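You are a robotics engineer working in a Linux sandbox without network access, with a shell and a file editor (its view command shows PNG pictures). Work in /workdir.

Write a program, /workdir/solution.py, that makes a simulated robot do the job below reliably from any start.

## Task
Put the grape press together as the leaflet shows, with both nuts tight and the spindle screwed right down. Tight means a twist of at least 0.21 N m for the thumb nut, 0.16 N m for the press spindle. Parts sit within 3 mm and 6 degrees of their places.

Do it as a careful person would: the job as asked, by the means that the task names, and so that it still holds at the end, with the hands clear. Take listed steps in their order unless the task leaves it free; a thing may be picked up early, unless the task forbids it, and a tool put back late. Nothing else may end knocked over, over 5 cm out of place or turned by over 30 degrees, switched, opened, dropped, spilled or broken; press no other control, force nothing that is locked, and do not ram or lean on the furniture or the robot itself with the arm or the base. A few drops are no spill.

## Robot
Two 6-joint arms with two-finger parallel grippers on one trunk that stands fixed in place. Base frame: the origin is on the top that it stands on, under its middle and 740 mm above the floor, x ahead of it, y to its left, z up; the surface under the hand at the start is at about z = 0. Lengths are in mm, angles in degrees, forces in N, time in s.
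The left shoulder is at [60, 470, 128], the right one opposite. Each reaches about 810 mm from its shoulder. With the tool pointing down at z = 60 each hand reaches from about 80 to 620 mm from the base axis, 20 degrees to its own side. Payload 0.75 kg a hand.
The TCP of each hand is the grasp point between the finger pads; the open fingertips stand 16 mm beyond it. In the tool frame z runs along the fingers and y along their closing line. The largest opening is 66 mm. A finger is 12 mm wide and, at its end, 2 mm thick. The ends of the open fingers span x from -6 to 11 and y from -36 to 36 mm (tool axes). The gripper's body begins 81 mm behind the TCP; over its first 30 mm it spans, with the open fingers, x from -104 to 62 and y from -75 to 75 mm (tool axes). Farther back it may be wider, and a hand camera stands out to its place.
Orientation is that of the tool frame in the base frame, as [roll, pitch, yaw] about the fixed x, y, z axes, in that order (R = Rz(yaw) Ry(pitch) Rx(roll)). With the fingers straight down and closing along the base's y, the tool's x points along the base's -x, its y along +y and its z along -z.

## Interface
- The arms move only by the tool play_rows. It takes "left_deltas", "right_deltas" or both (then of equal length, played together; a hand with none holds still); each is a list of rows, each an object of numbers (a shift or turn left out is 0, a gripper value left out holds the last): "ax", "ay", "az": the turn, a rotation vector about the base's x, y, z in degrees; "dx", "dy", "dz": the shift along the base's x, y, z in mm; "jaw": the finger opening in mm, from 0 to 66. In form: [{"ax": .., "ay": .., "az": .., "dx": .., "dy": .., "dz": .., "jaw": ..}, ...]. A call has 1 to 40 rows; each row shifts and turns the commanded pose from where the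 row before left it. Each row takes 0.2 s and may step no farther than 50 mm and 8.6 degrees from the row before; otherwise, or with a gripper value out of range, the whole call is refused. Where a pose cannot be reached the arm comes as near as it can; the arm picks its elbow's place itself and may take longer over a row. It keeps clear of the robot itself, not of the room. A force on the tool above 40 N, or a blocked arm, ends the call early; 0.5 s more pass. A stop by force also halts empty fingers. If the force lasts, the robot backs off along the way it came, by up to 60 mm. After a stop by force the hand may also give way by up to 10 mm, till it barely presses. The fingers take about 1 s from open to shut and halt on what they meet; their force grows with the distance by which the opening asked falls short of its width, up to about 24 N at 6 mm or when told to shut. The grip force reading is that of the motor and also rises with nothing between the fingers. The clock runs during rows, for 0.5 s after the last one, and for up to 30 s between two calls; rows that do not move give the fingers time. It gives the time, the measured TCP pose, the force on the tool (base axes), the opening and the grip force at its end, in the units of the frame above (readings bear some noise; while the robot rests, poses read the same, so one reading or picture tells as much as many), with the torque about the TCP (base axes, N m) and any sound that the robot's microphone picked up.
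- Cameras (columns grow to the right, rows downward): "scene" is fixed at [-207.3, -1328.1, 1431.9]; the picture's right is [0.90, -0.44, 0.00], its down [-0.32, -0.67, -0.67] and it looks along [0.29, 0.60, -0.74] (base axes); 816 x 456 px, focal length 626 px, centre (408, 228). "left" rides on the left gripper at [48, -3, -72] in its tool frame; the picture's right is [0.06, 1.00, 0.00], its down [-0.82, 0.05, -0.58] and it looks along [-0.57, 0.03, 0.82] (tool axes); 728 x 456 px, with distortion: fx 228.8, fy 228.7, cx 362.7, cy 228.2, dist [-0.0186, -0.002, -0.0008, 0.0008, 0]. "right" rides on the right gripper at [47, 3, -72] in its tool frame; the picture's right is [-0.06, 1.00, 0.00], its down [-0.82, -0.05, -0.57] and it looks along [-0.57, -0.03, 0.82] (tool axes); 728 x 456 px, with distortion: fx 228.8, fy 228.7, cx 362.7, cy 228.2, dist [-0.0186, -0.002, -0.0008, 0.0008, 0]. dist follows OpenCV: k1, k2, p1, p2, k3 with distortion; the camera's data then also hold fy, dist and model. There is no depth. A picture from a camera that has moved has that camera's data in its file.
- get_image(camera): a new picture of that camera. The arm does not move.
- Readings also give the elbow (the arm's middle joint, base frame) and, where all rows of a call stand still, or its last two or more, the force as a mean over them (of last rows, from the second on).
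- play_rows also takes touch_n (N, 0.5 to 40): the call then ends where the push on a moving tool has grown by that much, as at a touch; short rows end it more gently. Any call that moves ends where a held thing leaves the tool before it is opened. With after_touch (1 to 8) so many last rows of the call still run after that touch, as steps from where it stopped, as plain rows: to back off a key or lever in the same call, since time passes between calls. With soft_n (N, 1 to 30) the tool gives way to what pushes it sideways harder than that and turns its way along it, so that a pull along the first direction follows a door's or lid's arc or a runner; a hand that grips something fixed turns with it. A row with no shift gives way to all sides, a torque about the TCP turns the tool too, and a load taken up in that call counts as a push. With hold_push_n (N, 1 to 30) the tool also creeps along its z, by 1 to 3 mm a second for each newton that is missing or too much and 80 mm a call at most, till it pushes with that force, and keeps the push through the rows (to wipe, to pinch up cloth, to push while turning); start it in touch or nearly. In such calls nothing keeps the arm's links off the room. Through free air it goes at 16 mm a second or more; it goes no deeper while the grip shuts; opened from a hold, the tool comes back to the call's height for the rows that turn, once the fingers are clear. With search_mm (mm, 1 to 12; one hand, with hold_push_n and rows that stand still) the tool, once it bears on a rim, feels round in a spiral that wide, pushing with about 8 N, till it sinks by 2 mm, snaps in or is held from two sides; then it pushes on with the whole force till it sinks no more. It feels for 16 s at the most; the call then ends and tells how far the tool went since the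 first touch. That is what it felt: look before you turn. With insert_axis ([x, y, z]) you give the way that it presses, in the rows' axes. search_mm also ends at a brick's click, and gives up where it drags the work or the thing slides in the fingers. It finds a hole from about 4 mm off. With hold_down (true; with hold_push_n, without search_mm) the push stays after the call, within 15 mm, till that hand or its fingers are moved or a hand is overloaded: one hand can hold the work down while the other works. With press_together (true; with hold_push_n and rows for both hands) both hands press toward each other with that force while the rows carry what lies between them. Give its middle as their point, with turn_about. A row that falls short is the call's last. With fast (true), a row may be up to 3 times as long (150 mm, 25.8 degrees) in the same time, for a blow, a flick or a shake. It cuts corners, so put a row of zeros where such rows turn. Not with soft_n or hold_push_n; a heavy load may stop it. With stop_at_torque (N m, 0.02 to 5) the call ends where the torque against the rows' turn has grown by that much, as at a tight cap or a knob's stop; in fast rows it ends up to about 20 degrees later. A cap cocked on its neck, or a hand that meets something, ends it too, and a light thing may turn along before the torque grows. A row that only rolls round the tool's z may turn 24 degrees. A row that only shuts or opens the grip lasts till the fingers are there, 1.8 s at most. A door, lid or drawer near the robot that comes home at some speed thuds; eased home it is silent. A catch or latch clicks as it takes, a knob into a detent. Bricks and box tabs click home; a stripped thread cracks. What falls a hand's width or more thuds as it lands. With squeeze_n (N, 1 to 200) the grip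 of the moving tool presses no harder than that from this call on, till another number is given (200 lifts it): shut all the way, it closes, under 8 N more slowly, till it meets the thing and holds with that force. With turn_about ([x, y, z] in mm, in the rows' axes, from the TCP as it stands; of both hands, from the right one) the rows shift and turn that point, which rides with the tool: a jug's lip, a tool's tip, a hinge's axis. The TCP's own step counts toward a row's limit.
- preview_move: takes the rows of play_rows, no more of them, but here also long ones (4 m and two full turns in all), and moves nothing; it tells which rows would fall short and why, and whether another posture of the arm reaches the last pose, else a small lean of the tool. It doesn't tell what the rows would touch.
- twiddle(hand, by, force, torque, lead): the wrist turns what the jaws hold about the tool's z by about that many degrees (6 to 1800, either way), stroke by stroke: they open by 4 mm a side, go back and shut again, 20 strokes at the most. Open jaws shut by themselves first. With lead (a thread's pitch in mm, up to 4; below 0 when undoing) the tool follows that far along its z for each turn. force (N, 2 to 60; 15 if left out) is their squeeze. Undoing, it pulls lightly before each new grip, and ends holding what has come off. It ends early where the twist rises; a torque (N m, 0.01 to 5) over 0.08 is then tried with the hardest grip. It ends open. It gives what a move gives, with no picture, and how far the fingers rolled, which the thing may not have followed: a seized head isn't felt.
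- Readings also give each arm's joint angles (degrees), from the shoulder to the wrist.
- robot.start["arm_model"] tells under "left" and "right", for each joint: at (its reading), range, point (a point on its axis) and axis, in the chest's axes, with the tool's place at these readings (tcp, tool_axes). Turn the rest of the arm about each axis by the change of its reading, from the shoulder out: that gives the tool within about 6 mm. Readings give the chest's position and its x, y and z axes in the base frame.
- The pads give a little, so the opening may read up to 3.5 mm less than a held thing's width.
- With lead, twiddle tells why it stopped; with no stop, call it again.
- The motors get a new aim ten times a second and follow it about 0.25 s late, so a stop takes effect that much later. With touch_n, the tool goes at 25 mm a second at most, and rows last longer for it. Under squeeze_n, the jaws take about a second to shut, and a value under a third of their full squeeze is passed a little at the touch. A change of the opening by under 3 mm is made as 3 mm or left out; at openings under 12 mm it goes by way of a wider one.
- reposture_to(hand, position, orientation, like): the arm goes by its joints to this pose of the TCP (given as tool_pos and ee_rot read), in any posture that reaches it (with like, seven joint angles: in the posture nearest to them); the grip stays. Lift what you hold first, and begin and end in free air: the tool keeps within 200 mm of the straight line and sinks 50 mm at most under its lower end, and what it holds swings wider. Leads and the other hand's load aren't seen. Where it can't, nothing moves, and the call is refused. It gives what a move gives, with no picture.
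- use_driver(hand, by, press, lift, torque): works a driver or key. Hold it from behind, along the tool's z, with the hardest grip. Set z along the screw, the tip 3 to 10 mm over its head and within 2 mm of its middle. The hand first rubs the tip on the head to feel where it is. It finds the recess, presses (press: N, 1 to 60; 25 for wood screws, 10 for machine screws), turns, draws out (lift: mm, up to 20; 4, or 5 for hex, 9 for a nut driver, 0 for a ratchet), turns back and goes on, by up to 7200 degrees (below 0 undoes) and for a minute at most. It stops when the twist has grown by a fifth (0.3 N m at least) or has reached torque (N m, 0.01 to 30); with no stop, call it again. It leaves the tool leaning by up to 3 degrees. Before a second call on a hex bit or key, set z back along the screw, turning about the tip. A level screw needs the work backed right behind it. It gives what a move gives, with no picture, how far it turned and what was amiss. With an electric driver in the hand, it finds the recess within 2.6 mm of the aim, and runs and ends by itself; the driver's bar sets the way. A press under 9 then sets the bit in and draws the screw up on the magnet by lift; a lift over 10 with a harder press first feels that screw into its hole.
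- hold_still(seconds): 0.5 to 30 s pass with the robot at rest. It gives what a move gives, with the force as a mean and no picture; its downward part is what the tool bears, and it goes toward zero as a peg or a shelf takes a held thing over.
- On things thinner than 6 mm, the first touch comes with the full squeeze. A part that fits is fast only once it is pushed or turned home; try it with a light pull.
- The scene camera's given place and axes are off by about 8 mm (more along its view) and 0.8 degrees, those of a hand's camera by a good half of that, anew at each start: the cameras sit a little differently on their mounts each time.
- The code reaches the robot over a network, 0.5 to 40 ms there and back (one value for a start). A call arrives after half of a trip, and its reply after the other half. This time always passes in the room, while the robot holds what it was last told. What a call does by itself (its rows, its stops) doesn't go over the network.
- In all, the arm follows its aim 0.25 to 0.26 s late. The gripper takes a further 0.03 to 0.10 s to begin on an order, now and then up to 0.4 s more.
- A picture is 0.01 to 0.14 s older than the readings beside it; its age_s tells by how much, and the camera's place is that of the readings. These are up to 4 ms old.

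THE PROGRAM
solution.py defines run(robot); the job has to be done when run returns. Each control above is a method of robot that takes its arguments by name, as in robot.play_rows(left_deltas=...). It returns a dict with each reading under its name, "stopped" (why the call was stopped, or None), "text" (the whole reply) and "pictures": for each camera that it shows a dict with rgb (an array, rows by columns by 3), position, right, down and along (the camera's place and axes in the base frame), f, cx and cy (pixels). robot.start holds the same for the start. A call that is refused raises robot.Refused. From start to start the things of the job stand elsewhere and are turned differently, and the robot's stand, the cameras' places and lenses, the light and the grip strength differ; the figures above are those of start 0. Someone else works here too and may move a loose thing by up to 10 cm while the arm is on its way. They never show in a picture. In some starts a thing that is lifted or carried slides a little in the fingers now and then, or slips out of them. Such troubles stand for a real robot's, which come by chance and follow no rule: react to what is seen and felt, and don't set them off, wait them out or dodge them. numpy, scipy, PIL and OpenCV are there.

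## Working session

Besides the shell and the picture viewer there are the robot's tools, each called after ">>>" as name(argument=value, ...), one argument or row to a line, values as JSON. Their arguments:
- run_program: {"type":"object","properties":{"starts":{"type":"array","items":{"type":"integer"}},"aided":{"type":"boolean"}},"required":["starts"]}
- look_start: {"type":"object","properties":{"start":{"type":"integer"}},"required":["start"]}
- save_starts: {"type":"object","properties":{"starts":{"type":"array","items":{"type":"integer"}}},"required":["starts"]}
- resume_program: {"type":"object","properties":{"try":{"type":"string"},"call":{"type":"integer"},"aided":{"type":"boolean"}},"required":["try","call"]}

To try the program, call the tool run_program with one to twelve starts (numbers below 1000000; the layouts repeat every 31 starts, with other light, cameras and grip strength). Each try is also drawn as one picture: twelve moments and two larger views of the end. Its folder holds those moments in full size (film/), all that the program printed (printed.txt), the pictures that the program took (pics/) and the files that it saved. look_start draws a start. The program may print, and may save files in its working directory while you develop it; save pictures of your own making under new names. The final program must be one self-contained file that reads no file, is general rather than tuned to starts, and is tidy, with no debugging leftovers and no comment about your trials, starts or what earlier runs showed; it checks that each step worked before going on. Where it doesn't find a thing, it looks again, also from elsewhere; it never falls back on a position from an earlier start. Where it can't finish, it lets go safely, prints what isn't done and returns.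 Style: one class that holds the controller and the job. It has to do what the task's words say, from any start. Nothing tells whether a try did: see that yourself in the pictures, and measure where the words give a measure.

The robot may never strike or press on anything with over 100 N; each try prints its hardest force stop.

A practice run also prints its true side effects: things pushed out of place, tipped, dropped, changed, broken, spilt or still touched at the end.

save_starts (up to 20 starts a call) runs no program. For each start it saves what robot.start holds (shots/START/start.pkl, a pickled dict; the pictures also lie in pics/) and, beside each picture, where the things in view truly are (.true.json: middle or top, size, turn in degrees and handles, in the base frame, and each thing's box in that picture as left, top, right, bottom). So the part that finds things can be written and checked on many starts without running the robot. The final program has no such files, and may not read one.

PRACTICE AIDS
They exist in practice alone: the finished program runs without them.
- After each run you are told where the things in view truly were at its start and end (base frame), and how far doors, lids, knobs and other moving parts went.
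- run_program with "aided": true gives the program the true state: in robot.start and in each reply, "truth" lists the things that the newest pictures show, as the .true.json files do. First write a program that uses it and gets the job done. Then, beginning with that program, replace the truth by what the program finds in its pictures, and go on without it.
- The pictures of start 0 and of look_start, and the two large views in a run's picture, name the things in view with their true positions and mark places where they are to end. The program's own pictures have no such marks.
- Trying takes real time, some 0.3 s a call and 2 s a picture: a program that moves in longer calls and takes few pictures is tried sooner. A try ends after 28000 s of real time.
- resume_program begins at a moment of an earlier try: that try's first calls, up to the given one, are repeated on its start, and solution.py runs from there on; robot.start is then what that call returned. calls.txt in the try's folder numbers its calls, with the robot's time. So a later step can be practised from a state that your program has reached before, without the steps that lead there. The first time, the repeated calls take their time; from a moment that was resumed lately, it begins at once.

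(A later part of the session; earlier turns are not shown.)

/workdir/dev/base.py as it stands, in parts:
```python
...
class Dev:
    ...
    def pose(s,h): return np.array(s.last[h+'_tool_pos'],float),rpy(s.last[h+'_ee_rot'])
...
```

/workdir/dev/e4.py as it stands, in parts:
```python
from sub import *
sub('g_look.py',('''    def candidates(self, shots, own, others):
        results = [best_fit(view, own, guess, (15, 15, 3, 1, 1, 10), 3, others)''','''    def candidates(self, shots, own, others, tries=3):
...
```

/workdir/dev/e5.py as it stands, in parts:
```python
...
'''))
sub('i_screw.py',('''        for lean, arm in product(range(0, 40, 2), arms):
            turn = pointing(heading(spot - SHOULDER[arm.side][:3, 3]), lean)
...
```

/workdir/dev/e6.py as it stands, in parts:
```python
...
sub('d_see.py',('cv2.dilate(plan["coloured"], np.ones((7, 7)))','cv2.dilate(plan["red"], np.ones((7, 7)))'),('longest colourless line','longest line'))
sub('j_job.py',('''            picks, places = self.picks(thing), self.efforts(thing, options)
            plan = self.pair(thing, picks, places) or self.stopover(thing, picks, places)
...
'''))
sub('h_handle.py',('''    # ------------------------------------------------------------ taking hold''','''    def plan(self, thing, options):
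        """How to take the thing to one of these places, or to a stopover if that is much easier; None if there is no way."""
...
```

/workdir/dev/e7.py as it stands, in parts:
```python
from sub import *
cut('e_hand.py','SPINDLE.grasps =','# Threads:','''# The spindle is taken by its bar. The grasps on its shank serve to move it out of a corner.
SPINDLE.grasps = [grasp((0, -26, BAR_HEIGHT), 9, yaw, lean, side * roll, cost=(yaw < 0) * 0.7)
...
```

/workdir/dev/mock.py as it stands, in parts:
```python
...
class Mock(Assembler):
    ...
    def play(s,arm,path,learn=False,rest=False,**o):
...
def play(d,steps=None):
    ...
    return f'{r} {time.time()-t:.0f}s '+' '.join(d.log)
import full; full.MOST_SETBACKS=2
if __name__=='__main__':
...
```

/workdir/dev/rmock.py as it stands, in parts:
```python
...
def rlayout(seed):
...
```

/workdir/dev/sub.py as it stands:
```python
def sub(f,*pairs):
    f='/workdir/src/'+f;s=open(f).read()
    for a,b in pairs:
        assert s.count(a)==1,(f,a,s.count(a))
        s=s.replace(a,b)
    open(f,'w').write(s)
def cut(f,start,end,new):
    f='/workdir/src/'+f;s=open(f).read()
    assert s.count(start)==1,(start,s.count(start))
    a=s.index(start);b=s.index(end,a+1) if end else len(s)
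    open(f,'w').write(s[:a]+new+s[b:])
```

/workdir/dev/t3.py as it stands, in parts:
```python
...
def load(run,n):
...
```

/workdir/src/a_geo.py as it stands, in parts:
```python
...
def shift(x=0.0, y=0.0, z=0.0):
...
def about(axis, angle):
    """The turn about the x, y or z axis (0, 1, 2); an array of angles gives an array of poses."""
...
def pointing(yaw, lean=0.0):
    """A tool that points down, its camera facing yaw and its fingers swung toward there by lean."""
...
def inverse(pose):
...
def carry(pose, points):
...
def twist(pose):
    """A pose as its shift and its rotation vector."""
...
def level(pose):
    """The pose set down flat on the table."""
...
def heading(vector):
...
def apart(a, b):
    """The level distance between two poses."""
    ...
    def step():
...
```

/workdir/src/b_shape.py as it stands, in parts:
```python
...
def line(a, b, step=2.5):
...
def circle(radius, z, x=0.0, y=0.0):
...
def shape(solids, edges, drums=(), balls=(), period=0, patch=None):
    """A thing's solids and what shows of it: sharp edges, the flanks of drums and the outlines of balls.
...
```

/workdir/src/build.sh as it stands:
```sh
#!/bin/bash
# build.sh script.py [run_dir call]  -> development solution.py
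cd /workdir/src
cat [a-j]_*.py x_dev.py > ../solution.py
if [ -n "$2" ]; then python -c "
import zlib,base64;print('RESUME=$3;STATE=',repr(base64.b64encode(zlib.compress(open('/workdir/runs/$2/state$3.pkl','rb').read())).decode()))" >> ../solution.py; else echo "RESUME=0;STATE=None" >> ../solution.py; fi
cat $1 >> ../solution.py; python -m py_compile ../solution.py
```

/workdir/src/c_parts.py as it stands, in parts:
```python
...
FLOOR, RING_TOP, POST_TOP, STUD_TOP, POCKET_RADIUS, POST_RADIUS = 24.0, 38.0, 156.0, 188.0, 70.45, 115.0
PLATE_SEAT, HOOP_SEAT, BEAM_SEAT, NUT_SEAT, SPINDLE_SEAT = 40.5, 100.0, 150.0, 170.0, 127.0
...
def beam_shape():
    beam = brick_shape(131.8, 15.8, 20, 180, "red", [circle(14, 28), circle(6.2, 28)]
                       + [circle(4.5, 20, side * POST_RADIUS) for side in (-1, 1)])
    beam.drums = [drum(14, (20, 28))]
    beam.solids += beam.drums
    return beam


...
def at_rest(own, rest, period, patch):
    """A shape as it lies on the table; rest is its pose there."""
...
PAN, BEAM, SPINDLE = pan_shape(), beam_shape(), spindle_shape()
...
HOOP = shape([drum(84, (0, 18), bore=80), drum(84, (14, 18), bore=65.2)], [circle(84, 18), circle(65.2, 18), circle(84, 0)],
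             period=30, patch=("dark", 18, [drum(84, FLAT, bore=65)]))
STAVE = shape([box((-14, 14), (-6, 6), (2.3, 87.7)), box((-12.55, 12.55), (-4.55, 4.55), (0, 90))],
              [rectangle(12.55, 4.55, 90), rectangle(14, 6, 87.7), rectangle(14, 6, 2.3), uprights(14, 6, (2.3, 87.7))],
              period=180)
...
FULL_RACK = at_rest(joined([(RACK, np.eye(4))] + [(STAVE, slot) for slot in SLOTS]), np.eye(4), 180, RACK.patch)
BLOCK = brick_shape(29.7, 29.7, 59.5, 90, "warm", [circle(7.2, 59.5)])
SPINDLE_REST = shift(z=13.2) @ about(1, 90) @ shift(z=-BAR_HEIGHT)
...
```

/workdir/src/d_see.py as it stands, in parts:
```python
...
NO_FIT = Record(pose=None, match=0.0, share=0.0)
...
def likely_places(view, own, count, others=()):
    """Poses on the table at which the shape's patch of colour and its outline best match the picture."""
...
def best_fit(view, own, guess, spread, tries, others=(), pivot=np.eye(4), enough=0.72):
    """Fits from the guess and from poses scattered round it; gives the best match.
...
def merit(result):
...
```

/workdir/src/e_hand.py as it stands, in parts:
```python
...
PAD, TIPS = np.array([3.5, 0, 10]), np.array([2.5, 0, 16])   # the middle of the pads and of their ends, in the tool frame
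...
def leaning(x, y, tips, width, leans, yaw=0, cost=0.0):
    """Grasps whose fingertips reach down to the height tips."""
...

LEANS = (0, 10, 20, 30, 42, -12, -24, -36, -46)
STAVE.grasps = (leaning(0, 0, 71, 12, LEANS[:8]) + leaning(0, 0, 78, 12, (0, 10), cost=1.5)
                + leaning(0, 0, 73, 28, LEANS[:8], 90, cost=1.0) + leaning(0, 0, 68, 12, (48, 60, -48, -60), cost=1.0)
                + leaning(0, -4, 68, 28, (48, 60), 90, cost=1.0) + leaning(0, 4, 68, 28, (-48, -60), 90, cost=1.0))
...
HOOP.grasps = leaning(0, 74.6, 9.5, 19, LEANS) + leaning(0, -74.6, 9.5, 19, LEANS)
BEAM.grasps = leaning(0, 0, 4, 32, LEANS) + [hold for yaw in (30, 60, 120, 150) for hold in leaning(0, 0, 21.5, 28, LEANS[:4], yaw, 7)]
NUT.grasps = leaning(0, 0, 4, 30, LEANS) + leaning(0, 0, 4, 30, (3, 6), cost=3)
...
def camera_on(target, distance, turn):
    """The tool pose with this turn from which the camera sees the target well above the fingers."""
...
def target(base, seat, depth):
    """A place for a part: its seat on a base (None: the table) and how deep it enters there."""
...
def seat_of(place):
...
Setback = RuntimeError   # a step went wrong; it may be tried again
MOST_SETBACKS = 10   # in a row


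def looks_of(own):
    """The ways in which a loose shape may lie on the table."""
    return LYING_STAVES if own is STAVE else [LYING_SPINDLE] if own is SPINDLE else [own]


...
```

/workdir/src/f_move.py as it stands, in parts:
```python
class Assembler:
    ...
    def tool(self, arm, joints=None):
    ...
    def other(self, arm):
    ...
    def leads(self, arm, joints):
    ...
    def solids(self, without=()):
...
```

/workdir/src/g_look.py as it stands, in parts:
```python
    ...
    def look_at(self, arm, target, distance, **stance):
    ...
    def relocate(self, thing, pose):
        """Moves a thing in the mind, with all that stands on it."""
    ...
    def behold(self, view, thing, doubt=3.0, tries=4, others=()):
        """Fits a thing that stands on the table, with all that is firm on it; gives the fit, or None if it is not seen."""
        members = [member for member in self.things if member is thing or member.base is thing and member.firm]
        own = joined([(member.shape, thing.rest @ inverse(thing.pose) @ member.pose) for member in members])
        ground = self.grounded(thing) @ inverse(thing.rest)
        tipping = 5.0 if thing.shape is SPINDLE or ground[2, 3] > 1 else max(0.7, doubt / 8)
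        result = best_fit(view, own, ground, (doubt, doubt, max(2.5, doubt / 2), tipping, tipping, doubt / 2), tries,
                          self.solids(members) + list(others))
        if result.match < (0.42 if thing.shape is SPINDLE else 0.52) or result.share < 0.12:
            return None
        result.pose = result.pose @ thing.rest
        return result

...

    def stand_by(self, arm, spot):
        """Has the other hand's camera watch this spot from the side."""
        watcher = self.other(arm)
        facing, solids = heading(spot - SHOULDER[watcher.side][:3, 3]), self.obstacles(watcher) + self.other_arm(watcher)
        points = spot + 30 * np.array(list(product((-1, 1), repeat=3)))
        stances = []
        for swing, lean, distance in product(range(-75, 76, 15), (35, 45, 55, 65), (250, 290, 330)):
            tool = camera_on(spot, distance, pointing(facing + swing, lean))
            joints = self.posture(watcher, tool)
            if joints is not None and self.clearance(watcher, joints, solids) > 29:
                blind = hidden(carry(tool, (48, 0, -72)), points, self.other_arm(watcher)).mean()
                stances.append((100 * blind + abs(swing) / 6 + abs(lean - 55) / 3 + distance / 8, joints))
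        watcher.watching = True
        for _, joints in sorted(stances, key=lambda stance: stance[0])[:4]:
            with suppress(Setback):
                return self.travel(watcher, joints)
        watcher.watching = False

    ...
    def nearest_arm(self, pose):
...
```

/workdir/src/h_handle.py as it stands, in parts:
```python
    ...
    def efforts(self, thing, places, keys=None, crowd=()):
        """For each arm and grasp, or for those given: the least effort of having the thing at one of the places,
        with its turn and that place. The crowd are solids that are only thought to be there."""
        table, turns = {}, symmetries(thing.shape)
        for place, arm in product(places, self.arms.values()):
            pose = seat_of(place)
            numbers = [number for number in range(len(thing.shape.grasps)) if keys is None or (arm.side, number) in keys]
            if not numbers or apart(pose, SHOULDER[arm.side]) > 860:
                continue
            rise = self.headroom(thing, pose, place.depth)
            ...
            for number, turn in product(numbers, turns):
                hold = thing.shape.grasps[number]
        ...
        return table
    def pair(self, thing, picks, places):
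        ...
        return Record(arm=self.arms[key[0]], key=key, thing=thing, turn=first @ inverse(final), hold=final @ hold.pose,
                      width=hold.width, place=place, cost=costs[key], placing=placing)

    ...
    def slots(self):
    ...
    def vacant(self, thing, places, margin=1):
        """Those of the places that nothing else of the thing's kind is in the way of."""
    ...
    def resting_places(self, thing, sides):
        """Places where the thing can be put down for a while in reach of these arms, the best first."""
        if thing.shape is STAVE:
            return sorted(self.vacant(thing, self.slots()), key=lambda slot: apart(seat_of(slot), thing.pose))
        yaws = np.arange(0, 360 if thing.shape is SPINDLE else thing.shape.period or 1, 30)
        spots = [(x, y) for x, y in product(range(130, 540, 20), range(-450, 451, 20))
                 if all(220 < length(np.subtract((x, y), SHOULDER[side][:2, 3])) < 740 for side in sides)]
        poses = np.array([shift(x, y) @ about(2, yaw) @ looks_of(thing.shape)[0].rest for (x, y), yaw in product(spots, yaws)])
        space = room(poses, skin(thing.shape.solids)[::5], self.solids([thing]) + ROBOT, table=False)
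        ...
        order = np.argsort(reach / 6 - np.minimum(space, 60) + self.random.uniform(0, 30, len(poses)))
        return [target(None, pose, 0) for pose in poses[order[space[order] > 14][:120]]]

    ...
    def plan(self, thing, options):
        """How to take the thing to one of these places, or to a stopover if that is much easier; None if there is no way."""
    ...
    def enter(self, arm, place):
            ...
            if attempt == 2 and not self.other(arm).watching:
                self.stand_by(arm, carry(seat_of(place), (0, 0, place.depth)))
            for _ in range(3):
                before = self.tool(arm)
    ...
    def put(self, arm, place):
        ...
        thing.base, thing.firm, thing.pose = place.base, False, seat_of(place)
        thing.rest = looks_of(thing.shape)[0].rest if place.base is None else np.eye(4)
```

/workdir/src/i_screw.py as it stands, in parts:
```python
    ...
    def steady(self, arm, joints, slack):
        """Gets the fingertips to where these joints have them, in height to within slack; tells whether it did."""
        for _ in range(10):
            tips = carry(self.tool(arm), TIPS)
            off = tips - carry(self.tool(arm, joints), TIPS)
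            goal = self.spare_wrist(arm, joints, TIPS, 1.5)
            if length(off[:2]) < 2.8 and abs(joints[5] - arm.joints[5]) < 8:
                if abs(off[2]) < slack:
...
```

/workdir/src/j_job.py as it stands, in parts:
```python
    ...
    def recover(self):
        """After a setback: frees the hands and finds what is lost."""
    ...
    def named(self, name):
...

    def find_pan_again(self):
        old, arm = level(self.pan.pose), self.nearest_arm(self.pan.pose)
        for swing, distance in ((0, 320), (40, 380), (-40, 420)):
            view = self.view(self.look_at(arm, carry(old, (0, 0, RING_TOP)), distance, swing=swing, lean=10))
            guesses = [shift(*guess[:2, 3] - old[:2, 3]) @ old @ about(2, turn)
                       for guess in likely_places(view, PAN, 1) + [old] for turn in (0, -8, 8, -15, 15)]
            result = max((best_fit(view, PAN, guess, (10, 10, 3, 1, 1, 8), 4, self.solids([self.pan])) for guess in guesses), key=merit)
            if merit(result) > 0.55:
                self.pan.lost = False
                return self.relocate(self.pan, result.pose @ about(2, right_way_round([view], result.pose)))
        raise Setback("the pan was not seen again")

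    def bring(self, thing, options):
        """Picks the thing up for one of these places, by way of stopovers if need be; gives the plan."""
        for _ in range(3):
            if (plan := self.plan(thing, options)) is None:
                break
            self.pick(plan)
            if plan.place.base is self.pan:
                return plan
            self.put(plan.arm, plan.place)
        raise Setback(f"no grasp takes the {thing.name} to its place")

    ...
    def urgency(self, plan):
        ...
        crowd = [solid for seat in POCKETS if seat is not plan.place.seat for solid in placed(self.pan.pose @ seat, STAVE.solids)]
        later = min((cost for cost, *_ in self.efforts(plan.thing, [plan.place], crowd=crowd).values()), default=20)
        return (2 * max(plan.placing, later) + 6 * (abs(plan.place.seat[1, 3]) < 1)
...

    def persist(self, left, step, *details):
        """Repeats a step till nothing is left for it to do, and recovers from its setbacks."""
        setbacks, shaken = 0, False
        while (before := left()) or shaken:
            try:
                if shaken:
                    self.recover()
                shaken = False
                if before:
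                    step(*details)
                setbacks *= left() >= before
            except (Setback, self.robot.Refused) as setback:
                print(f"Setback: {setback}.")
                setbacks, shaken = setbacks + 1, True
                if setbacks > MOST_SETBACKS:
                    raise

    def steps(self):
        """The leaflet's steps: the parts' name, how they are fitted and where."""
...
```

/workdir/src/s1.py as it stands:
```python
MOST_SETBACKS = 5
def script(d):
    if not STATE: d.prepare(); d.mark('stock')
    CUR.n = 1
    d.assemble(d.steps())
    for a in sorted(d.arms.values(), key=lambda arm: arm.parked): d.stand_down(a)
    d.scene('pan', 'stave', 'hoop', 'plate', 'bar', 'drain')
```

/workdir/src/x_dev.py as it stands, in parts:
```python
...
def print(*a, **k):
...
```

```bash
cd /workdir/dev; python - <<'E'
from sub import *
sub('e_hand.py',
('''LEANS = (0, 10, 20, 30, 42, -12, -24, -36, -46)
''','''LEANS = (0, 10, 20, 30, 42, -12, -24, -36, -46)
MAKESHIFT = 7   # the cost of a grasp that holds a part too loosely to fit it, and only serves to move it out of a corner
'''),
('''BEAM.grasps = leaning(0, 0, 4, 32, LEANS) + [hold for yaw in (30, 60, 120, 150) for hold in leaning(0, 0, 21.5, 28, LEANS[:4], yaw, 7)]''',
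'''BEAM.grasps = leaning(0, 0, 4, 32, (*LEANS, 25, 36))
BEAM.grasps += [hold for yaw in (30, 60, 120, 150) for hold in leaning(0, 0, 21.5, 28, LEANS[:4], yaw, MAKESHIFT)]'''))
sub('c_parts.py',
('''                       + [circle(4.5, 20, side * POST_RADIUS) for side in (-1, 1)])''',
'''                       + [circle(4.5, 20, side * POST_RADIUS) for side in (-1, 1)]
                       + [line((-70, y, z), (70, y, z)) for y, z in product((-15.8, 15.8), (0, 20))])'''))
sub('h_handle.py',
('''            numbers = [number for number in range(len(thing.shape.grasps)) if keys is None or (arm.side, number) in keys]''',
'''            numbers = [number for number, hold in enumerate(thing.shape.grasps)
                       if (keys is None or (arm.side, number) in keys) and (place.base is None or hold.cost < MAKESHIFT)]'''),
('''                self.stand_by(arm, carry(seat_of(place), (0, 0, place.depth)))
            for _ in range(3):''','''                self.stand_by(arm, place)
            for _ in range(3):'''),
('''            self.stand_by(arm, carry(seat_of(place), (0, 0, place.depth)))
            if not self.sight''','''            self.stand_by(arm, place)
            if not self.sight'''))
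sub('g_look.py',
('''    def stand_by(self, arm, spot):
        """Has the other hand's camera watch this spot from the side."""
        watcher = self.other(arm)
''','''    def stand_by(self, arm, place):
        """Has the other hand's camera watch a place, and what it is on, from the side."""
        watcher, spot = self.other(arm), carry(seat_of(place), (0, 0, place.depth))
        middle = spot + (carry(place.base.pose, (0, 0, 70)) - spot) / 3
'''),
('''            tool = camera_on(spot, distance, pointing(facing + swing, lean))''','''            tool = camera_on(middle, distance, pointing(facing + swing, lean))'''),
('''        if result.match < (0.42 if thing.shape is SPINDLE else 0.52) or result.share < 0.12:
            return None''','''        plain = thing.shape is SPINDLE or thing is self.pan and result.share > 0.25   # steel and fitted parts show little edge
        if result.match < (0.43 if plain else 0.52) or result.share < (0.05 if thing is self.pan else 0.12):
            return None'''))
sub('i_screw.py',
('''        for _ in range(10):
            tips = carry(self.tool(arm), TIPS)
''','''        for _ in range(10):
            if not arm.sure:   # after a stop the aim is unknown, but it is no farther from a free arm than friction allows
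                arm.aim = np.clip(arm.aim, *np.sort(arm.joints + self.leads(arm, arm.joints), axis=0))
            tips = carry(self.tool(arm), TIPS)
'''))
cut('j_job.py','    def find_pan_again(self):','    def bring(','''    def find_pan_again(self):
        """Looks for the pan, with all that is fitted to it, where it was and then all around."""
        old, arm = level(self.pan.pose), self.nearest_arm(self.pan.pose)

        def best(view, guesses):
            results = [NO_FIT]
            for guess in guesses:
                self.relocate(self.pan, guess)
                results.append(self.behold(view, self.pan, 10, 3) or NO_FIT)
            self.relocate(self.pan, old)
            return max(results, key=merit)

        around = [shift(x, y) @ old for x, y in product(range(-96, 97, 16), repeat=2)]
        views = [self.view(self.look_at(arm, carry(old, (0, 0, 60)), 360, swing=swing, lean=10)) for swing in (0, 40, -40)]
        for guesses, view in product(([old], around), views):
            if merit(result := best(view, guesses)) > 0.45:
                turned = best(view, [result.pose @ about(2, turn) for turn in range(0, 360, 30) if guesses is around])
                self.pan.lost = False
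                return self.relocate(self.pan, max(result, turned, key=merit).pose)
        raise Setback("the pan was not seen again")

''')
E
cat > t15.py <<'E'
from t3 import *
R=Run('041_start7'); d=load('041_start7',843); R2=None
print([ (n,R.meta[n]['side']) for n in R.meta if 800<n<850 or n>925 and n<962])
for n in (615,):
    v=R.view(n); b=d.named('beam')[0]
    for yaw in (0,8): r=best_fit(v,BEAM,b.pose@about(2,yaw),(1,1,1,2,2,2),4,d.solids([b])); print(n,yaw,r.match,r.share)
for n in (597,599,607):
    v=R.view(n); r=best_fit(v,BEAM,v.tool@v.grip,(2,.8,1.5,1.5,3,1.5),4); print(n,r.match,r.share,twist(inverse(v.tool@v.grip)@r.pose))
R=Run('041_start12'); d=load('041_start12',848); b=d.named('beam')[0]
v=R.view(848); r=best_fit(v,BEAM,b.pose,(1,1,1,2,2,2),4,d.solids([b])); print(848,r.match)
d=load('041_start12',1003); b=d.named('beam')[0]; b.pose=b.pose@about(2,-11)
it=iter([999,1001,1003]); d.look_at=lambda *a,**k: next(it); d.view=R.view
for off in ((0,0),(40,-55)):
    it=iter([999,1001,1003]); true=d.pan.pose.copy(); d.relocate(d.pan,shift(*off)@true); t=time.time(); d.find_pan_again(); print(twist(inverse(true)@d.pan.pose),time.time()-t)
E
OMP_NUM_THREADS=1 python t15.py
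```

```text
[(807, 'left'), (810, 'left'), (816, 'left'), (824, 'right'), (827, 'right'), (833, 'right'), (835, 'right'), (843, 'right'), (845, 'right'), (849, 'right'), (932, 'right'), (936, 'right'), (943, 'right'), (945, 'right'), (946, 'left'), (948, 'right'), (949, 'left'), (961, 'right')]
615 0 0.8425728427048955 0.6460176991150443
615 8 0.8289485378345414 0.6460176991150443
597 0.777771616418759 0.5874439461883408 [-0.81  0.23  0.09 -0.23 -0.2  -0.28]
599 0.7489759581909252 0.5919282511210763 [ 0.19  0.   -0.24  0.03 -0.08 -0.01]
607 0.7543237320692028 0.5919282511210763 [-1.29  0.06  0.22  0.02  0.33 -0.02]
848 0.40399094926208173
[-1.12 -2.07 -0.65 -0.41  0.02 -0.39] 0.7195286750793457Traceback (most recent call last):
  File "/workdir/dev/t15.py", line 14, in <module>
    it=iter([999,1001,1003]); true=d.pan.pose.copy(); d.relocate(d.pan,shift(*off)@true); t=time.time(); d.find_pan_again(); print(twist(inverse(true)@d.pan.pose),time.time()-t)
                                                                                                         ~~~~~~~~~~~~~~~~^^
  File "src", line 1843, in find_pan_again
RuntimeError: the pan was not seen again
```

```bash
cd /workdir/dev; python - <<'E'
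from sub import *
cut('j_job.py','    def find_pan_again(self):','    def bring(','''    def find_pan_again(self):
        """Looks for the pan, with all that is fitted to it, where it was and then all around."""
        old, arm = level(self.pan.pose), self.nearest_arm(self.pan.pose)
        for swing in (0, 40, -40):
            view = self.view(self.look_at(arm, carry(old, (0, 0, 60)), 360, swing=swing, lean=10))
            places, results = [old] + likely_places(view, PAN, 2) + likely_places(view, FITTED_HOOP, 2), [NO_FIT]
            for place, turn in product(places, (0, -8, 8, -15, 15)):
                self.relocate(self.pan, shift(*place[:2, 3] - old[:2, 3]) @ old @ about(2, turn))
                results.append(self.behold(view, self.pan, 10) or NO_FIT)
            found = merit(result := max(results, key=merit)) > 0.45
            self.relocate(self.pan, result.pose if found else old)
            if found:
                self.pan.lost = False
                return
        raise Setback("the pan was not seen again")

''')
sub('c_parts.py',
('''BLOCK = brick_shape''','''FITTED_HOOP = at_rest(HOOP, shift(z=HOOP_SEAT), 0, ("dark", HOOP_SEAT + 18, HOOP.patch[2]))
BLOCK = brick_shape'''))
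E
sed -i '3,9d' t15.py; sed -i 's/^from t3 import \*/from t3 import *\nR=Run("041_start12")/; /^R=Run(.041_start7/d' t15.py; cat t15.py | cut -c1-100; OMP_NUM_THREADS=1 python t15.py
```

```text
from t3 import *
R=Run("041_start12")
v=R.view(848); r=best_fit(v,BEAM,b.pose,(1,1,1,2,2,2),4,d.solids([b])); print(848,r.match)
d=load('041_start12',1003); b=d.named('beam')[0]; b.pose=b.pose@about(2,-11)
it=iter([999,1001,1003]); d.look_at=lambda *a,**k: next(it); d.view=R.view
for off in ((0,0),(40,-55)):
    it=iter([999,1001,1003]); true=d.pan.pose.copy(); d.relocate(d.pan,shift(*off)@true); t=time.timTraceback (most recent call last):
  File "/workdir/dev/t15.py", line 3, in <module>
    v=R.view(848); r=best_fit(v,BEAM,b.pose,(1,1,1,2,2,2),4,d.solids([b])); print(848,r.match)
                                     ^
NameError: name 'b' is not defined
```

```bash
cd /workdir/dev; sed -i '3d' t15.py; OMP_NUM_THREADS=1 python t15.py; export OMP_NUM_THREADS=1; (timeout 280 python rmock.py 2 3 4 5 > ../tmp/rm1.txt 2>&1 &); timeout 280 python rmock.py 6 7 8 9 > ../tmp/rm2.txt 2>&1; sleep 5; cat ../tmp/rm[12].txt | sed 's/sta\.[lr][0-9]*\/[0-9]*:[0-5] //g'
```

```text
[-1.12 -2.09 -0.68 -0.43  0.02 -0.37] 12.62935757637024
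[-0.01  0.01  0.    0.    0.   -0.01] 11.989631652832031
6 k7 pan [ 381. -115.] -171 OK 48s dra.r17/1:0 sta.l12/42:6 hoo.l19/30:5 pre.r34/0:0 bea.l32/11:7> bea.r32/0:3 thu.l30/36:4 Sr0 thu.l30/20:7> thu.r30/20:4 Sr16 spi.r9/0:2 Sr0
7 k13 pan [368. -27.] 4 OK 50s dra.r17/2:0 hoo.l19/1:3 pre.r34/10:1 bea.l32/37:7 thu.l30/12:3 Sr0 thu.l30/43:4 Sr26 spi.r9/1:2 Sr12
8 k3 pan [400.  69.] -176 OK 48s dra.r17/23:2 hoo.l19/1:3 pre.r34/30:3 bea.l32/10:1 thu.l30/1:0 Sl0 thu.l30/31:3 Sl22 spi.r9/37:2 Sl10
9 k14 pan [317.  47.] -92 OK 51s dra.r17/10:1 hoo.l19/0:3 pre.r34/20:2 bea.l32/1:1 thu.l30/1:0 Sl0 thu.l30/24:3 Sr0 spi.r9/1:6 Sl2
```

```bash
cd /workdir/dev; export OMP_NUM_THREADS=1; (timeout 200 python rmock.py 3 4 5 > ../tmp/rm1.txt 2>&1 &); timeout 200 python - <<'E' 2>&1 | cut -c1-1500 | tail -30
import signal,traceback,sys
from rmock import *
def h(s,f):
    traceback.print_stack(f,limit=12); print(' '.join(d.log[-30:])); sys.exit()
signal.signal(signal.SIGALRM,h); signal.alarm(110)
d=rlayout(2); print(d.k,d.pan.pose[:2,3],heading(d.pan.pose[:,0]),flush=True); print(play(d))
E
sleep 45; cat ../tmp/rm1.txt | sed 's/sta\.[lr][0-9]*\/[0-9]*:[0-5] //g'
```

```text
4 [422.  56.] -94.07918555778808
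  File "<stdin>", line 6, in <module>
  File "/workdir/dev/mock.py", line 49, in play
    try: d.assemble(steps or d.steps()); [d.park(a) for a in d.arms.values()]; r='OK'
  File "src", line 1952, in assemble
  File "src", line 1928, in persist
  File "src", line 1899, in fit_stave
  File "src", line 1896, in next_stave
  File "src", line 1896, in <genexpr>
  File "src", line 1333, in stopover
  File "src", line 1278, in efforts
  File "src", line 1257, in effort
  File "src", line 741, in room
  File "src", line 210, in gaps
sta.r12/0:22> sta.r12/20:23> sta.r12/24:23> sta.r12/0:23> sta.r28/30:23> sta.r28/0:23> sta.r12/10:23> sta.r28/10:24> sta.r12/30:24> sta.r12/10:24> sta.r12/12:24> sta.r12/36:24> sta.r28/12:24> sta.r28/20:24> sta.r12/0:24> sta.r12/42:25> sta.r12/20:25> sta.r12/24:25> sta.r12/0:25> sta.r28/30:25> sta.r28/0:25> sta.r12/10:25> sta.r28/10:26> sta.r12/30:26> sta.r12/10:26> sta.r12/48:26> sta.r12/12:26> sta.r12/36:26> sta.r28/12:26> sta.r28/20:26>
3 k4 pan [334.  19.] 176 OK 79s dra.r17/0:1 hoo.l19/1:3 pre.r34/10:1 bea.l32/10:1 thu.l30/13:2 Sl0 thu.l30/30:3 Sl22 spi.r11.5/38:11> spi.r9/38:3 Sl10
4 k1 pan [402. -38.] 88 OK 53s dra.r17/2:0 sta.l12/36:6 hoo.l19/1:3 pre.r34/10:1 bea.l32/36:13> bea.l32/36:7 thu.l30/7:1 Sl6 thu.l30/24:7> thu.r30/10:3 Sr0 spi.r9/36:1 Sr14
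```

```bash
cd /workdir/dev; python - <<'E'
from sub import *
cut('j_job.py','    def persist(self','    def steps(','''    def persist(self, left, step, *details):
        """Repeats a step till nothing is left for it to do, and recovers from its setbacks."""
        in_vain, shaken = 0, False
        while (before := left()) or shaken:
            try:
                if shaken:
                    self.recover()
                shaken = False
                if before:
                    step(*details)
            except (Setback, self.robot.Refused) as setback:
                print(f"Setback: {setback}.")
                shaken = True
            in_vain = 0 if left() < before else in_vain + 1
            if in_vain > MOST_TRIES:
                raise Setback("a step was tried too often")

''')
sub('j_job.py',
('''        later = min((cost for cost, *_ in self.efforts(plan.thing, [plan.place], crowd=crowd).values()), default=20)''',
'''        later = min((cost for cost, *_ in self.efforts(plan.thing, [plan.place], plan.picks, crowd).values()), default=20)'''))
sub('e_hand.py',('MOST_SETBACKS = 10   # in a row','MOST_TRIES = 12   # in a row that bring no progress'),
('''def looks_of(own):''','''def rest_of(own):
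    """The pose in which a shape is put down on the table."""
    return SPINDLE_REST if own is SPINDLE else np.eye(4)


def looks_of(own):'''))
sub('h_handle.py',
('''place=place, cost=costs[key], placing=placing)''','''place=place, cost=costs[key], placing=placing, picks=picks)'''),
('''        if thing.shape is STAVE:
            return sorted(self.vacant(thing, self.slots()), key=lambda slot: apart(seat_of(slot), thing.pose))
''','''        slots = self.vacant(thing, self.slots()) if thing.shape is STAVE else []
        slots.sort(key=lambda slot: apart(seat_of(slot), thing.pose))
        if slots and len(sides) == 1:
            return slots
'''),
('''about(2, yaw) @ looks_of(thing.shape)[0].rest for''','''about(2, yaw) @ rest_of(thing.shape) for'''),
('''        return [target(None, pose, 0) for pose in poses[order''','''        return slots + [target(None, pose, 0) for pose in poses[order'''),
('''        thing.rest = looks_of(thing.shape)[0].rest if place.base is None''','''        thing.rest = rest_of(thing.shape) if place.base is None'''))
sub('s1.py',('MOST_SETBACKS = 5','MOST_TRIES = 7'))
E
sed -i 's/full.MOST_SETBACKS=2/full.MOST_TRIES=4/' mock.py; export OMP_NUM_THREADS=1; (timeout 560 python rmock.py 2 5 10 11 12 13 14 15 16 > ../tmp/rm1.txt 2>&1 &); timeout 560 python rmock.py 17 18 19 20 21 22 23 24 25 > ../tmp/rm2.txt 2>&1; sleep 5; cat ../tmp/rm[12].txt | sed 's/sta\.[lr][0-9]*\/[0-9]*:[0-5] //g' | cut -c1-330
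```

```text
2 k4 pan [422.  56.] -94 OK 45s dra.r17/20:2 sta.l12/42:6 sta.r28/20:15> sta.r28/60:10 hoo.l19/1:3 pre.r34/30:2 bea.l32/20:2 thu.l30/1:0 Sl0 thu.l30/36:3 Sr10 spi.r9/24:4 Sl14
5 k14 pan [342.  19.] 86 OK 47s dra.r17/10:1 hoo.l19/0:3 pre.r34/20:1 bea.l32/10:2 thu.l30/1:0 Sl0 thu.l30/30:4 Sr0 spi.r9/1:5 Sl10
10 k13 pan [420. -54.] 168 OK 47s dra.r17/2:0 sta.r12/42:6 hoo.l19/21:4 pre.r34/10:1 bea.l32/2:6> bea.r32/20:4 thu.l30/20:2 Sr2 thu.r30/43:4 Sr24 spi.r9/37:1 Sr14
11 k1 pan [350.   3.] -12 OK 42s dra.r17/2:0 hoo.l19/1:3 pre.r34/10:1 bea.l32/12:3 thu.l30/23:2 Sl0 thu.l30/30:5 Sr22 spi.r9/2:4 Sl14
12 k7 pan [427. -98.] 82 OK 45s dra.r17/1:0 sta.r28/20:7 sta.r12/30:6 hoo.l19/30:5 pre.r34/0:0 bea.l32/35:11> bea.r32/24:5 thu.l30/24:3 Sl20 thu.l30/0:5> thu.r30/0:2 Sr0 spi.r9/0:4 Sr8
13 k13 pan [411.  55.] -96 OK 44s dra.r17/21:1 sta.r12/36:6 sta.r12/10:6 hoo.l19/1:3 pre.r34/30:2 bea.l32/19:2 thu.l30/24:2 Sl0 thu.l30/29:3 Sr8 spi.r9/23:4 Sl12
14 k12 pan [412.  13.] 7 OK 43s dra.r17/9:1 hoo.l19/1:3 pre.r34/20:1 bea.l32/30:5 thu.l30/30:3 Sr8 thu.l30/36:4 Sl32 spi.r9/0:2 Sl20
15 k4 pan [337.  95.] -88 OK 49s dra.r17/20:2 sta.l28/30:7 hoo.l19/1:3 pre.r34/30:2 bea.l32/1:0 thu.l30/13:1 Sl0 thu.l30/21:2 Sr8 spi.r9/25:11> spi.r9/24:5 Sl0
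16 k6 pan [ 338. -122.] 176 OK 53s dra.r17/2:0 hoo.l19/30:5 pre.r34/0:0 bea.l32/30:15> bea.r32/25:7 thu.l30/30:5 Sr0 thu.l30/24:8> thu.r30/20:4 Sr6 spi.r9/25:7> spi.r9/0:2 Sr0
17 k6 pan [368. -75.] -178 OK 46s dra.r17/2:0 hoo.l19/11:4 pre.r34/0:1 bea.l32/25:8> bea.r32/20:4 thu.l30/36:3 Sr0 thu.l30/42:6 Sr18 spi.r9/0:3 Sr4
18 k13 pan [387. -76.] 79 OK 52s dra.r17/2:0 hoo.l19/20:4 pre.r34/0:0 bea.l32/19:7> bea.r32/0:3 thu.l30/20:2 Sl12 thu.l30/1:5> thu.r30/0:2 Sr0 spi.r9/24:4 Sr6
19 k7 pan [423. -78.] 79 OK 44s dra.r17/1:0 sta.l12/36:6 hoo.l19/30:5 pre.r34/10:1 bea.l32/37:10> bea.r32/20:4 thu.l30/24:2 Sl18 thu.l30/12:6> thu.r30/10:3 Sr0 spi.r9/38:1 Sr10
20 k13 pan [ 343. -115.] 91 OK 44s dra.r17/2:0 sta.r28/20:7 sta.l12/24:7 sta.r28/30:7 hoo.l19/20:5 pre.r34/0:0 bea.l32/35:7 thu.l30/30:3 Sr12 thu.r30/41:6 Sr0 spi.r9/23:5 Sr0
21 k3 pan [368.  30.] 178 OK 41s dra.r17/8:1 sta.r12/36:6 hoo.l19/1:3 pre.r34/20:1 bea.l32/10:2 thu.l30/1:1 Sl0 thu.l30/30:3 Sl24 spi.r9/37:4 Sl12
22 k13 pan [ 427. -135.] -5 OK 42s dra.r17/2:0 sta.l12/48:6 sta.l12/42:8 sta.l12/42:7 hoo.l19/42:6 pre.r34/10:1 bea.l32/11:6> bea.r32/0:3 thu.l30/42:4 Sr0 thu.r30/31:4 Sr18 spi.r9/1:2 Sr2
23 k0 pan [ 374. -113.] 170 OK 52s dra.r17/2:0 hoo.l19/30:5 pre.r34/1:0 bea.l32/25:12> bea.r32/36:8 thu.l30/36:4 Sr0 thu.l30/24:7> thu.r30/20:4 Sr10 spi.r9/26:9> spi.r9/0:4 Sr0
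24 k4 pan [334.  -4.] 90 OK 49s dra.r17/0:0 hoo.l19/1:3 pre.r34/10:1 bea.l32/10:1 thu.l30/11:1 Sl0 thu.l30/41:6 Sr0 spi.r11.5/38:11> spi.r9/38:3 Sr12
25 k6 pan [264. -92.] -3 OK 45s dra.r17/2:0 hoo.l19/1:4 pre.r34/0:0 bea.l32/20:5> bea.r32/25:3 thu.l30/41:3 Sr0 thu.l30/36:5 Sr4 spi.r11.5/29:13> spi.l9/0:3 Sr0
```

```bash
cd /workdir/src; ./build.sh s1.py
```

```text
(no output)
```

>>> run_program(
  starts=[43,4,3,6],
  aided=true,
)

```text
start 43: the program ran to its end; ended at 1525 s after 1058 calls; force stops 7, the hardest at 40 N; side effects: none; picture: runs/042_start43/film.png
truly, at the start (base frame, mm): grape press pan middle [340.0, -76.0, 94.0], turned -5.0 degrees; drain board middle [364.0, -360.0, 17.0], turned 109.0 degrees; oak stave middle [174.0, 215.0, 51.0], turned -93.0 degrees; oak stave middle [172.0, 169.0, 51.0], turned -93.0 degrees; oak stave middle [170.0, 123.0, 51.0], turned -93.0 degrees; oak stave middle [228.0, 213.0, 51.0], turned -93.0 degrees; oak stave middle [226.0, 167.0, 51.0], turned -93.0 degrees; oak stave middle [224.0, 121.0, 51.0], turned -93.0 degrees; oak stave middle [170.0, -315.0, 51.0], turned -79.0 degrees; oak stave middle [178.0, -360.0, 51.0], turned -79.0 degrees; oak stave middle [214.0, -259.0, 51.0], turned -79.0 degrees; oak stave middle [223.0, -305.0, 51.0], turned -79.0 degrees; oak stave middle [231.0, -350.0, 51.0], turned -79.0 degrees; basket hoop middle [420.0, 195.0, 9.0], turned -102.0 degrees; pressing plate middle [520.0, -512.0, 43.0], turned 85.0 degrees; press crossbar middle [237.0, 405.0, 14.0], turned -98.0 degrees
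truly, at the end (base frame, mm): grape press pan middle [344.0, -79.0, 94.0], turned -2.0 degrees; oak stave middle [285.0, -32.0, 69.0], turned -122.0 degrees; oak stave middle [274.0, -66.0, 69.0], turned -92.0 degrees; oak stave middle [406.0, -35.0, 69.0], turned -62.0 degrees; oak stave middle [311.0, -7.0, 69.0], turned 29.0 degrees; oak stave middle [346.0, 1.0, 69.0], turned -2.0 degrees; oak stave middle [381.0, -9.0, 69.0], turned -32.0 degrees; oak stave middle [377.0, -130.0, 69.0], turned -152.0 degrees; oak stave middle [307.0, -128.0, 69.0], turned 148.0 degrees; oak stave middle [404.0, -105.0, 69.0], turned 59.0 degrees; oak stave middle [282.0, -101.0, 69.0], turned -62.0 degrees; oak stave middle [342.0, -138.0, 69.0], turned 178.0 degrees; oak stave middle [414.0, -71.0, 69.0], turned -91.0 degrees; basket hoop middle [345.0, -70.0, 109.0], turned -68.0 degrees; pressing plate middle [346.0, -69.0, 83.0], turned 143.0 degrees; press crossbar middle [345.0, -68.0, 164.0], turned -1.0 degrees
Setback: the arm was stopped on its way.
Setback: the arm was stopped on its way.
Setback: the arm was stopped on its way.
Setback: the arm was stopped on its way.
Setback: the arm was stopped on its way.
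Setback: the arm was stopped on its way.
Setback: the arm was stopped on its way.
Setback: the thumb nut does not go in.
Setback: the thumb nut does not sit in its place.
Setback: no grasp takes the thumb nut to its place.
Setback: no grasp takes the thumb nut to its place.
Setback: no grasp takes the thumb nut to its place.
Setback: no grasp takes the thumb nut to its place.
Setback: no grasp takes the thumb nut to its place.
Setback: no grasp takes the thumb nut to its place.
FAILED 1058 RuntimeError('a step was tried too often')

start 4: the program ran to its end; ended at 1755 s after 1031 calls; force stops 0; side effects: none; picture: runs/042_start4/film.png
truly, at the start (base frame, mm): grape press pan middle [389.0, -6.0, 94.0], turned -11.0 degrees; drain board middle [549.0, -232.0, 17.0], turned -100.0 degrees; oak stave middle [278.0, 266.0, 51.0], turned -90.0 degrees; oak stave middle [278.0, 220.0, 51.0], turned -90.0 degrees; oak stave middle [278.0, 174.0, 51.0], turned -90.0 degrees; oak stave middle [332.0, 266.0, 51.0], turned -90.0 degrees; oak stave middle [332.0, 220.0, 51.0], turned -90.0 degrees; oak stave middle [332.0, 174.0, 51.0], turned -90.0 degrees; oak stave middle [301.0, -194.0, 51.0], turned -87.0 degrees; oak stave middle [303.0, -240.0, 51.0], turned -87.0 degrees; oak stave middle [306.0, -286.0, 51.0], turned -87.0 degrees; oak stave middle [355.0, -191.0, 51.0], turned -87.0 degrees; oak stave middle [357.0, -237.0, 51.0], turned -87.0 degrees; oak stave middle [360.0, -283.0, 51.0], turned -87.0 degrees; basket hoop middle [464.0, 243.0, 9.0], turned -81.0 degrees; pressing plate middle [549.0, -417.0, 43.0], turned -111.0 degrees
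truly, at the end (base frame, mm): grape press pan middle [393.0, -9.0, 94.0], turned -6.0 degrees; oak stave middle [366.0, 66.0, 69.0], turned 24.0 degrees; oak stave middle [436.0, 58.0, 69.0], turned -36.0 degrees; oak stave middle [459.0, 30.0, 69.0], turned -65.0 degrees; oak stave middle [325.0, 9.0, 69.0], turned 84.0 degrees; oak stave middle [402.0, 71.0, 69.0], turned -6.0 degrees; oak stave middle [337.0, 43.0, 69.0], turned -126.0 degrees; oak stave middle [464.0, -5.0, 69.0], turned 84.0 degrees; oak stave middle [451.0, -39.0, 69.0], turned -126.0 degrees; oak stave middle [387.0, -67.0, 69.0], turned 175.0 degrees; basket hoop middle [394.0, 1.0, 109.0], turned -31.0 degrees; pressing plate middle [396.0, 3.0, 83.0], turned -68.0 degrees; press crossbar middle [394.0, 1.0, 164.0], turned -6.0 degrees; thumb nut middle [509.0, -10.0, 175.0], turned -117.0 degrees; thumb nut middle [280.0, 14.0, 175.0], turned -124.0 degrees; press spindle middle [135.0, -296.0, 14.0], turned -74.0 degrees
Setback: the fingers slid off the thumb nut.
Setback: the thumb nut is not seen on its thread.
Setback: the thumb nut is not seen on its thread.
Setback: the thumb nut is not seen on its thread.
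Setback: the thumb nut is not seen on its thread.
Setback: the thumb nut is not seen on its thread.
Setback: the thumb nut is not seen on its thread.
FAILED 1031 RuntimeError('a step was tried too often')

start 3: the program ran to its end; ended at 1082 s after 734 calls; force stops 0; side effects: none; picture: runs/042_start3/film.png
truly, at the start (base frame, mm): grape press pan middle [308.0, 81.0, 94.0], turned 179.0 degrees; drain board middle [410.0, -125.0, 17.0], turned -83.0 degrees; oak stave middle [185.0, 352.0, 51.0], turned -127.0 degrees; oak stave middle [157.0, 316.0, 51.0], turned -127.0 degrees; oak stave middle [129.0, 279.0, 51.0], turned -127.0 degrees; oak stave middle [228.0, 319.0, 51.0], turned -127.0 degrees; oak stave middle [200.0, 283.0, 51.0], turned -127.0 degrees; oak stave middle [172.0, 246.0, 51.0], turned -127.0 degrees; oak stave middle [251.0, -89.0, 51.0], turned -86.0 degrees; oak stave middle [254.0, -135.0, 51.0], turned -86.0 degrees; oak stave middle [258.0, -181.0, 51.0], turned -86.0 degrees; oak stave middle [305.0, -85.0, 51.0], turned -86.0 degrees; oak stave middle [308.0, -131.0, 51.0], turned -86.0 degrees; oak stave middle [311.0, -177.0, 51.0], turned -86.0 degrees; basket hoop middle [363.0, 313.0, 9.0], turned 1.0 degrees; pressing plate middle [374.0, -385.0, 43.0], turned -74.0 degrees
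truly, at the end (base frame, mm): grape press pan middle [308.0, 81.0, 94.0], turned 180.0 degrees; oak stave middle [273.0, 131.0, 69.0], turned 30.0 degrees; oak stave middle [308.0, 140.0, 69.0], turned 0.0 degrees; oak stave middle [343.0, 130.0, 69.0], turned -30.0 degrees; oak stave middle [378.0, 69.0, 69.0], turned -91.0 degrees; oak stave middle [238.0, 70.0, 69.0], turned 89.0 degrees; oak stave middle [247.0, 105.0, 69.0], turned -121.0 degrees; oak stave middle [368.0, 35.0, 69.0], turned -120.0 degrees; oak stave middle [342.0, 9.0, 69.0], turned -150.0 degrees; oak stave middle [308.0, 0.0, 69.0], turned 180.0 degrees; oak stave middle [369.0, 104.0, 69.0], turned -61.0 degrees; oak stave middle [247.0, 35.0, 69.0], turned -61.0 degrees; oak stave middle [273.0, 10.0, 69.0], turned 150.0 degrees; basket hoop middle [309.0, 69.0, 109.0], turned -41.0 degrees; pressing plate middle [307.0, 72.0, 83.0], turned 0.0 degrees; press crossbar middle [308.0, 69.0, 164.0], turned 0.0 degrees
Setback: the thumb nut is not seen on its thread.
Setback: the thumb nut is not seen on its thread.
Setback: the thumb nut is not seen on its thread.
Setback: the thumb nut is not seen on its thread.
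Setback: the thumb nut is not seen on its thread.
Setback: the thumb nut is not seen on its thread.
Setback: the thumb nut is not seen on its thread.
FAILED 734 RuntimeError('a step was tried too often')

start 6: the program ran to its end; ended at 1835 s after 933 calls; force stops 0; side effects: none; picture: runs/042_start6/film.png
truly, at the start (base frame, mm): grape press pan middle [289.0, -63.0, 94.0], turned 12.0 degrees; drain board middle [459.0, -285.0, 17.0], turned -105.0 degrees; oak stave middle [204.0, 216.0, 51.0], turned -87.0 degrees; oak stave middle [207.0, 170.0, 51.0], turned -87.0 degrees; oak stave middle [209.0, 124.0, 51.0], turned -87.0 degrees; oak stave middle [258.0, 219.0, 51.0], turned -87.0 degrees; oak stave middle [261.0, 173.0, 51.0], turned -87.0 degrees; oak stave middle [263.0, 127.0, 51.0], turned -87.0 degrees; oak stave middle [246.0, -300.0, 51.0], turned -77.0 degrees; oak stave middle [256.0, -345.0, 51.0], turned -77.0 degrees; oak stave middle [267.0, -390.0, 51.0], turned -77.0 degrees; oak stave middle [298.0, -288.0, 51.0], turned -77.0 degrees; oak stave middle [309.0, -333.0, 51.0], turned -77.0 degrees; oak stave middle [319.0, -377.0, 51.0], turned -77.0 degrees; basket hoop middle [409.0, 188.0, 9.0], turned 4.0 degrees; pressing plate middle [516.0, -499.0, 43.0], turned 121.0 degrees
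truly, at the end (base frame, mm): grape press pan middle [287.0, -65.0, 94.0], turned 15.0 degrees; oak stave middle [334.0, -5.0, 69.0], turned -45.0 degrees; oak stave middle [234.0, -4.0, 69.0], turned -135.0 degrees; oak stave middle [352.0, -37.0, 69.0], turned -75.0 degrees; oak stave middle [266.0, 14.0, 69.0], turned 14.0 degrees; oak stave middle [303.0, 13.0, 69.0], turned 165.0 degrees; oak stave middle [216.0, -36.0, 69.0], turned -105.0 degrees; oak stave middle [351.0, -73.0, 69.0], turned -106.0 degrees; oak stave middle [266.0, -121.0, 69.0], turned 165.0 degrees; oak stave middle [302.0, -121.0, 69.0], turned -165.0 degrees; oak stave middle [234.0, -103.0, 69.0], turned -46.0 degrees; oak stave middle [333.0, -104.0, 69.0], turned -135.0 degrees; oak stave middle [216.0, -72.0, 69.0], turned 104.0 degrees; basket hoop middle [283.0, -56.0, 109.0], turned 18.0 degrees; pressing plate middle [282.0, -54.0, 83.0], turned -180.0 degrees; press crossbar middle [283.0, -55.0, 164.0], turned -165.0 degrees
Setback: the thumb nut is not seen on its thread.
Setback: the fingers did not get round the thumb nut.
```

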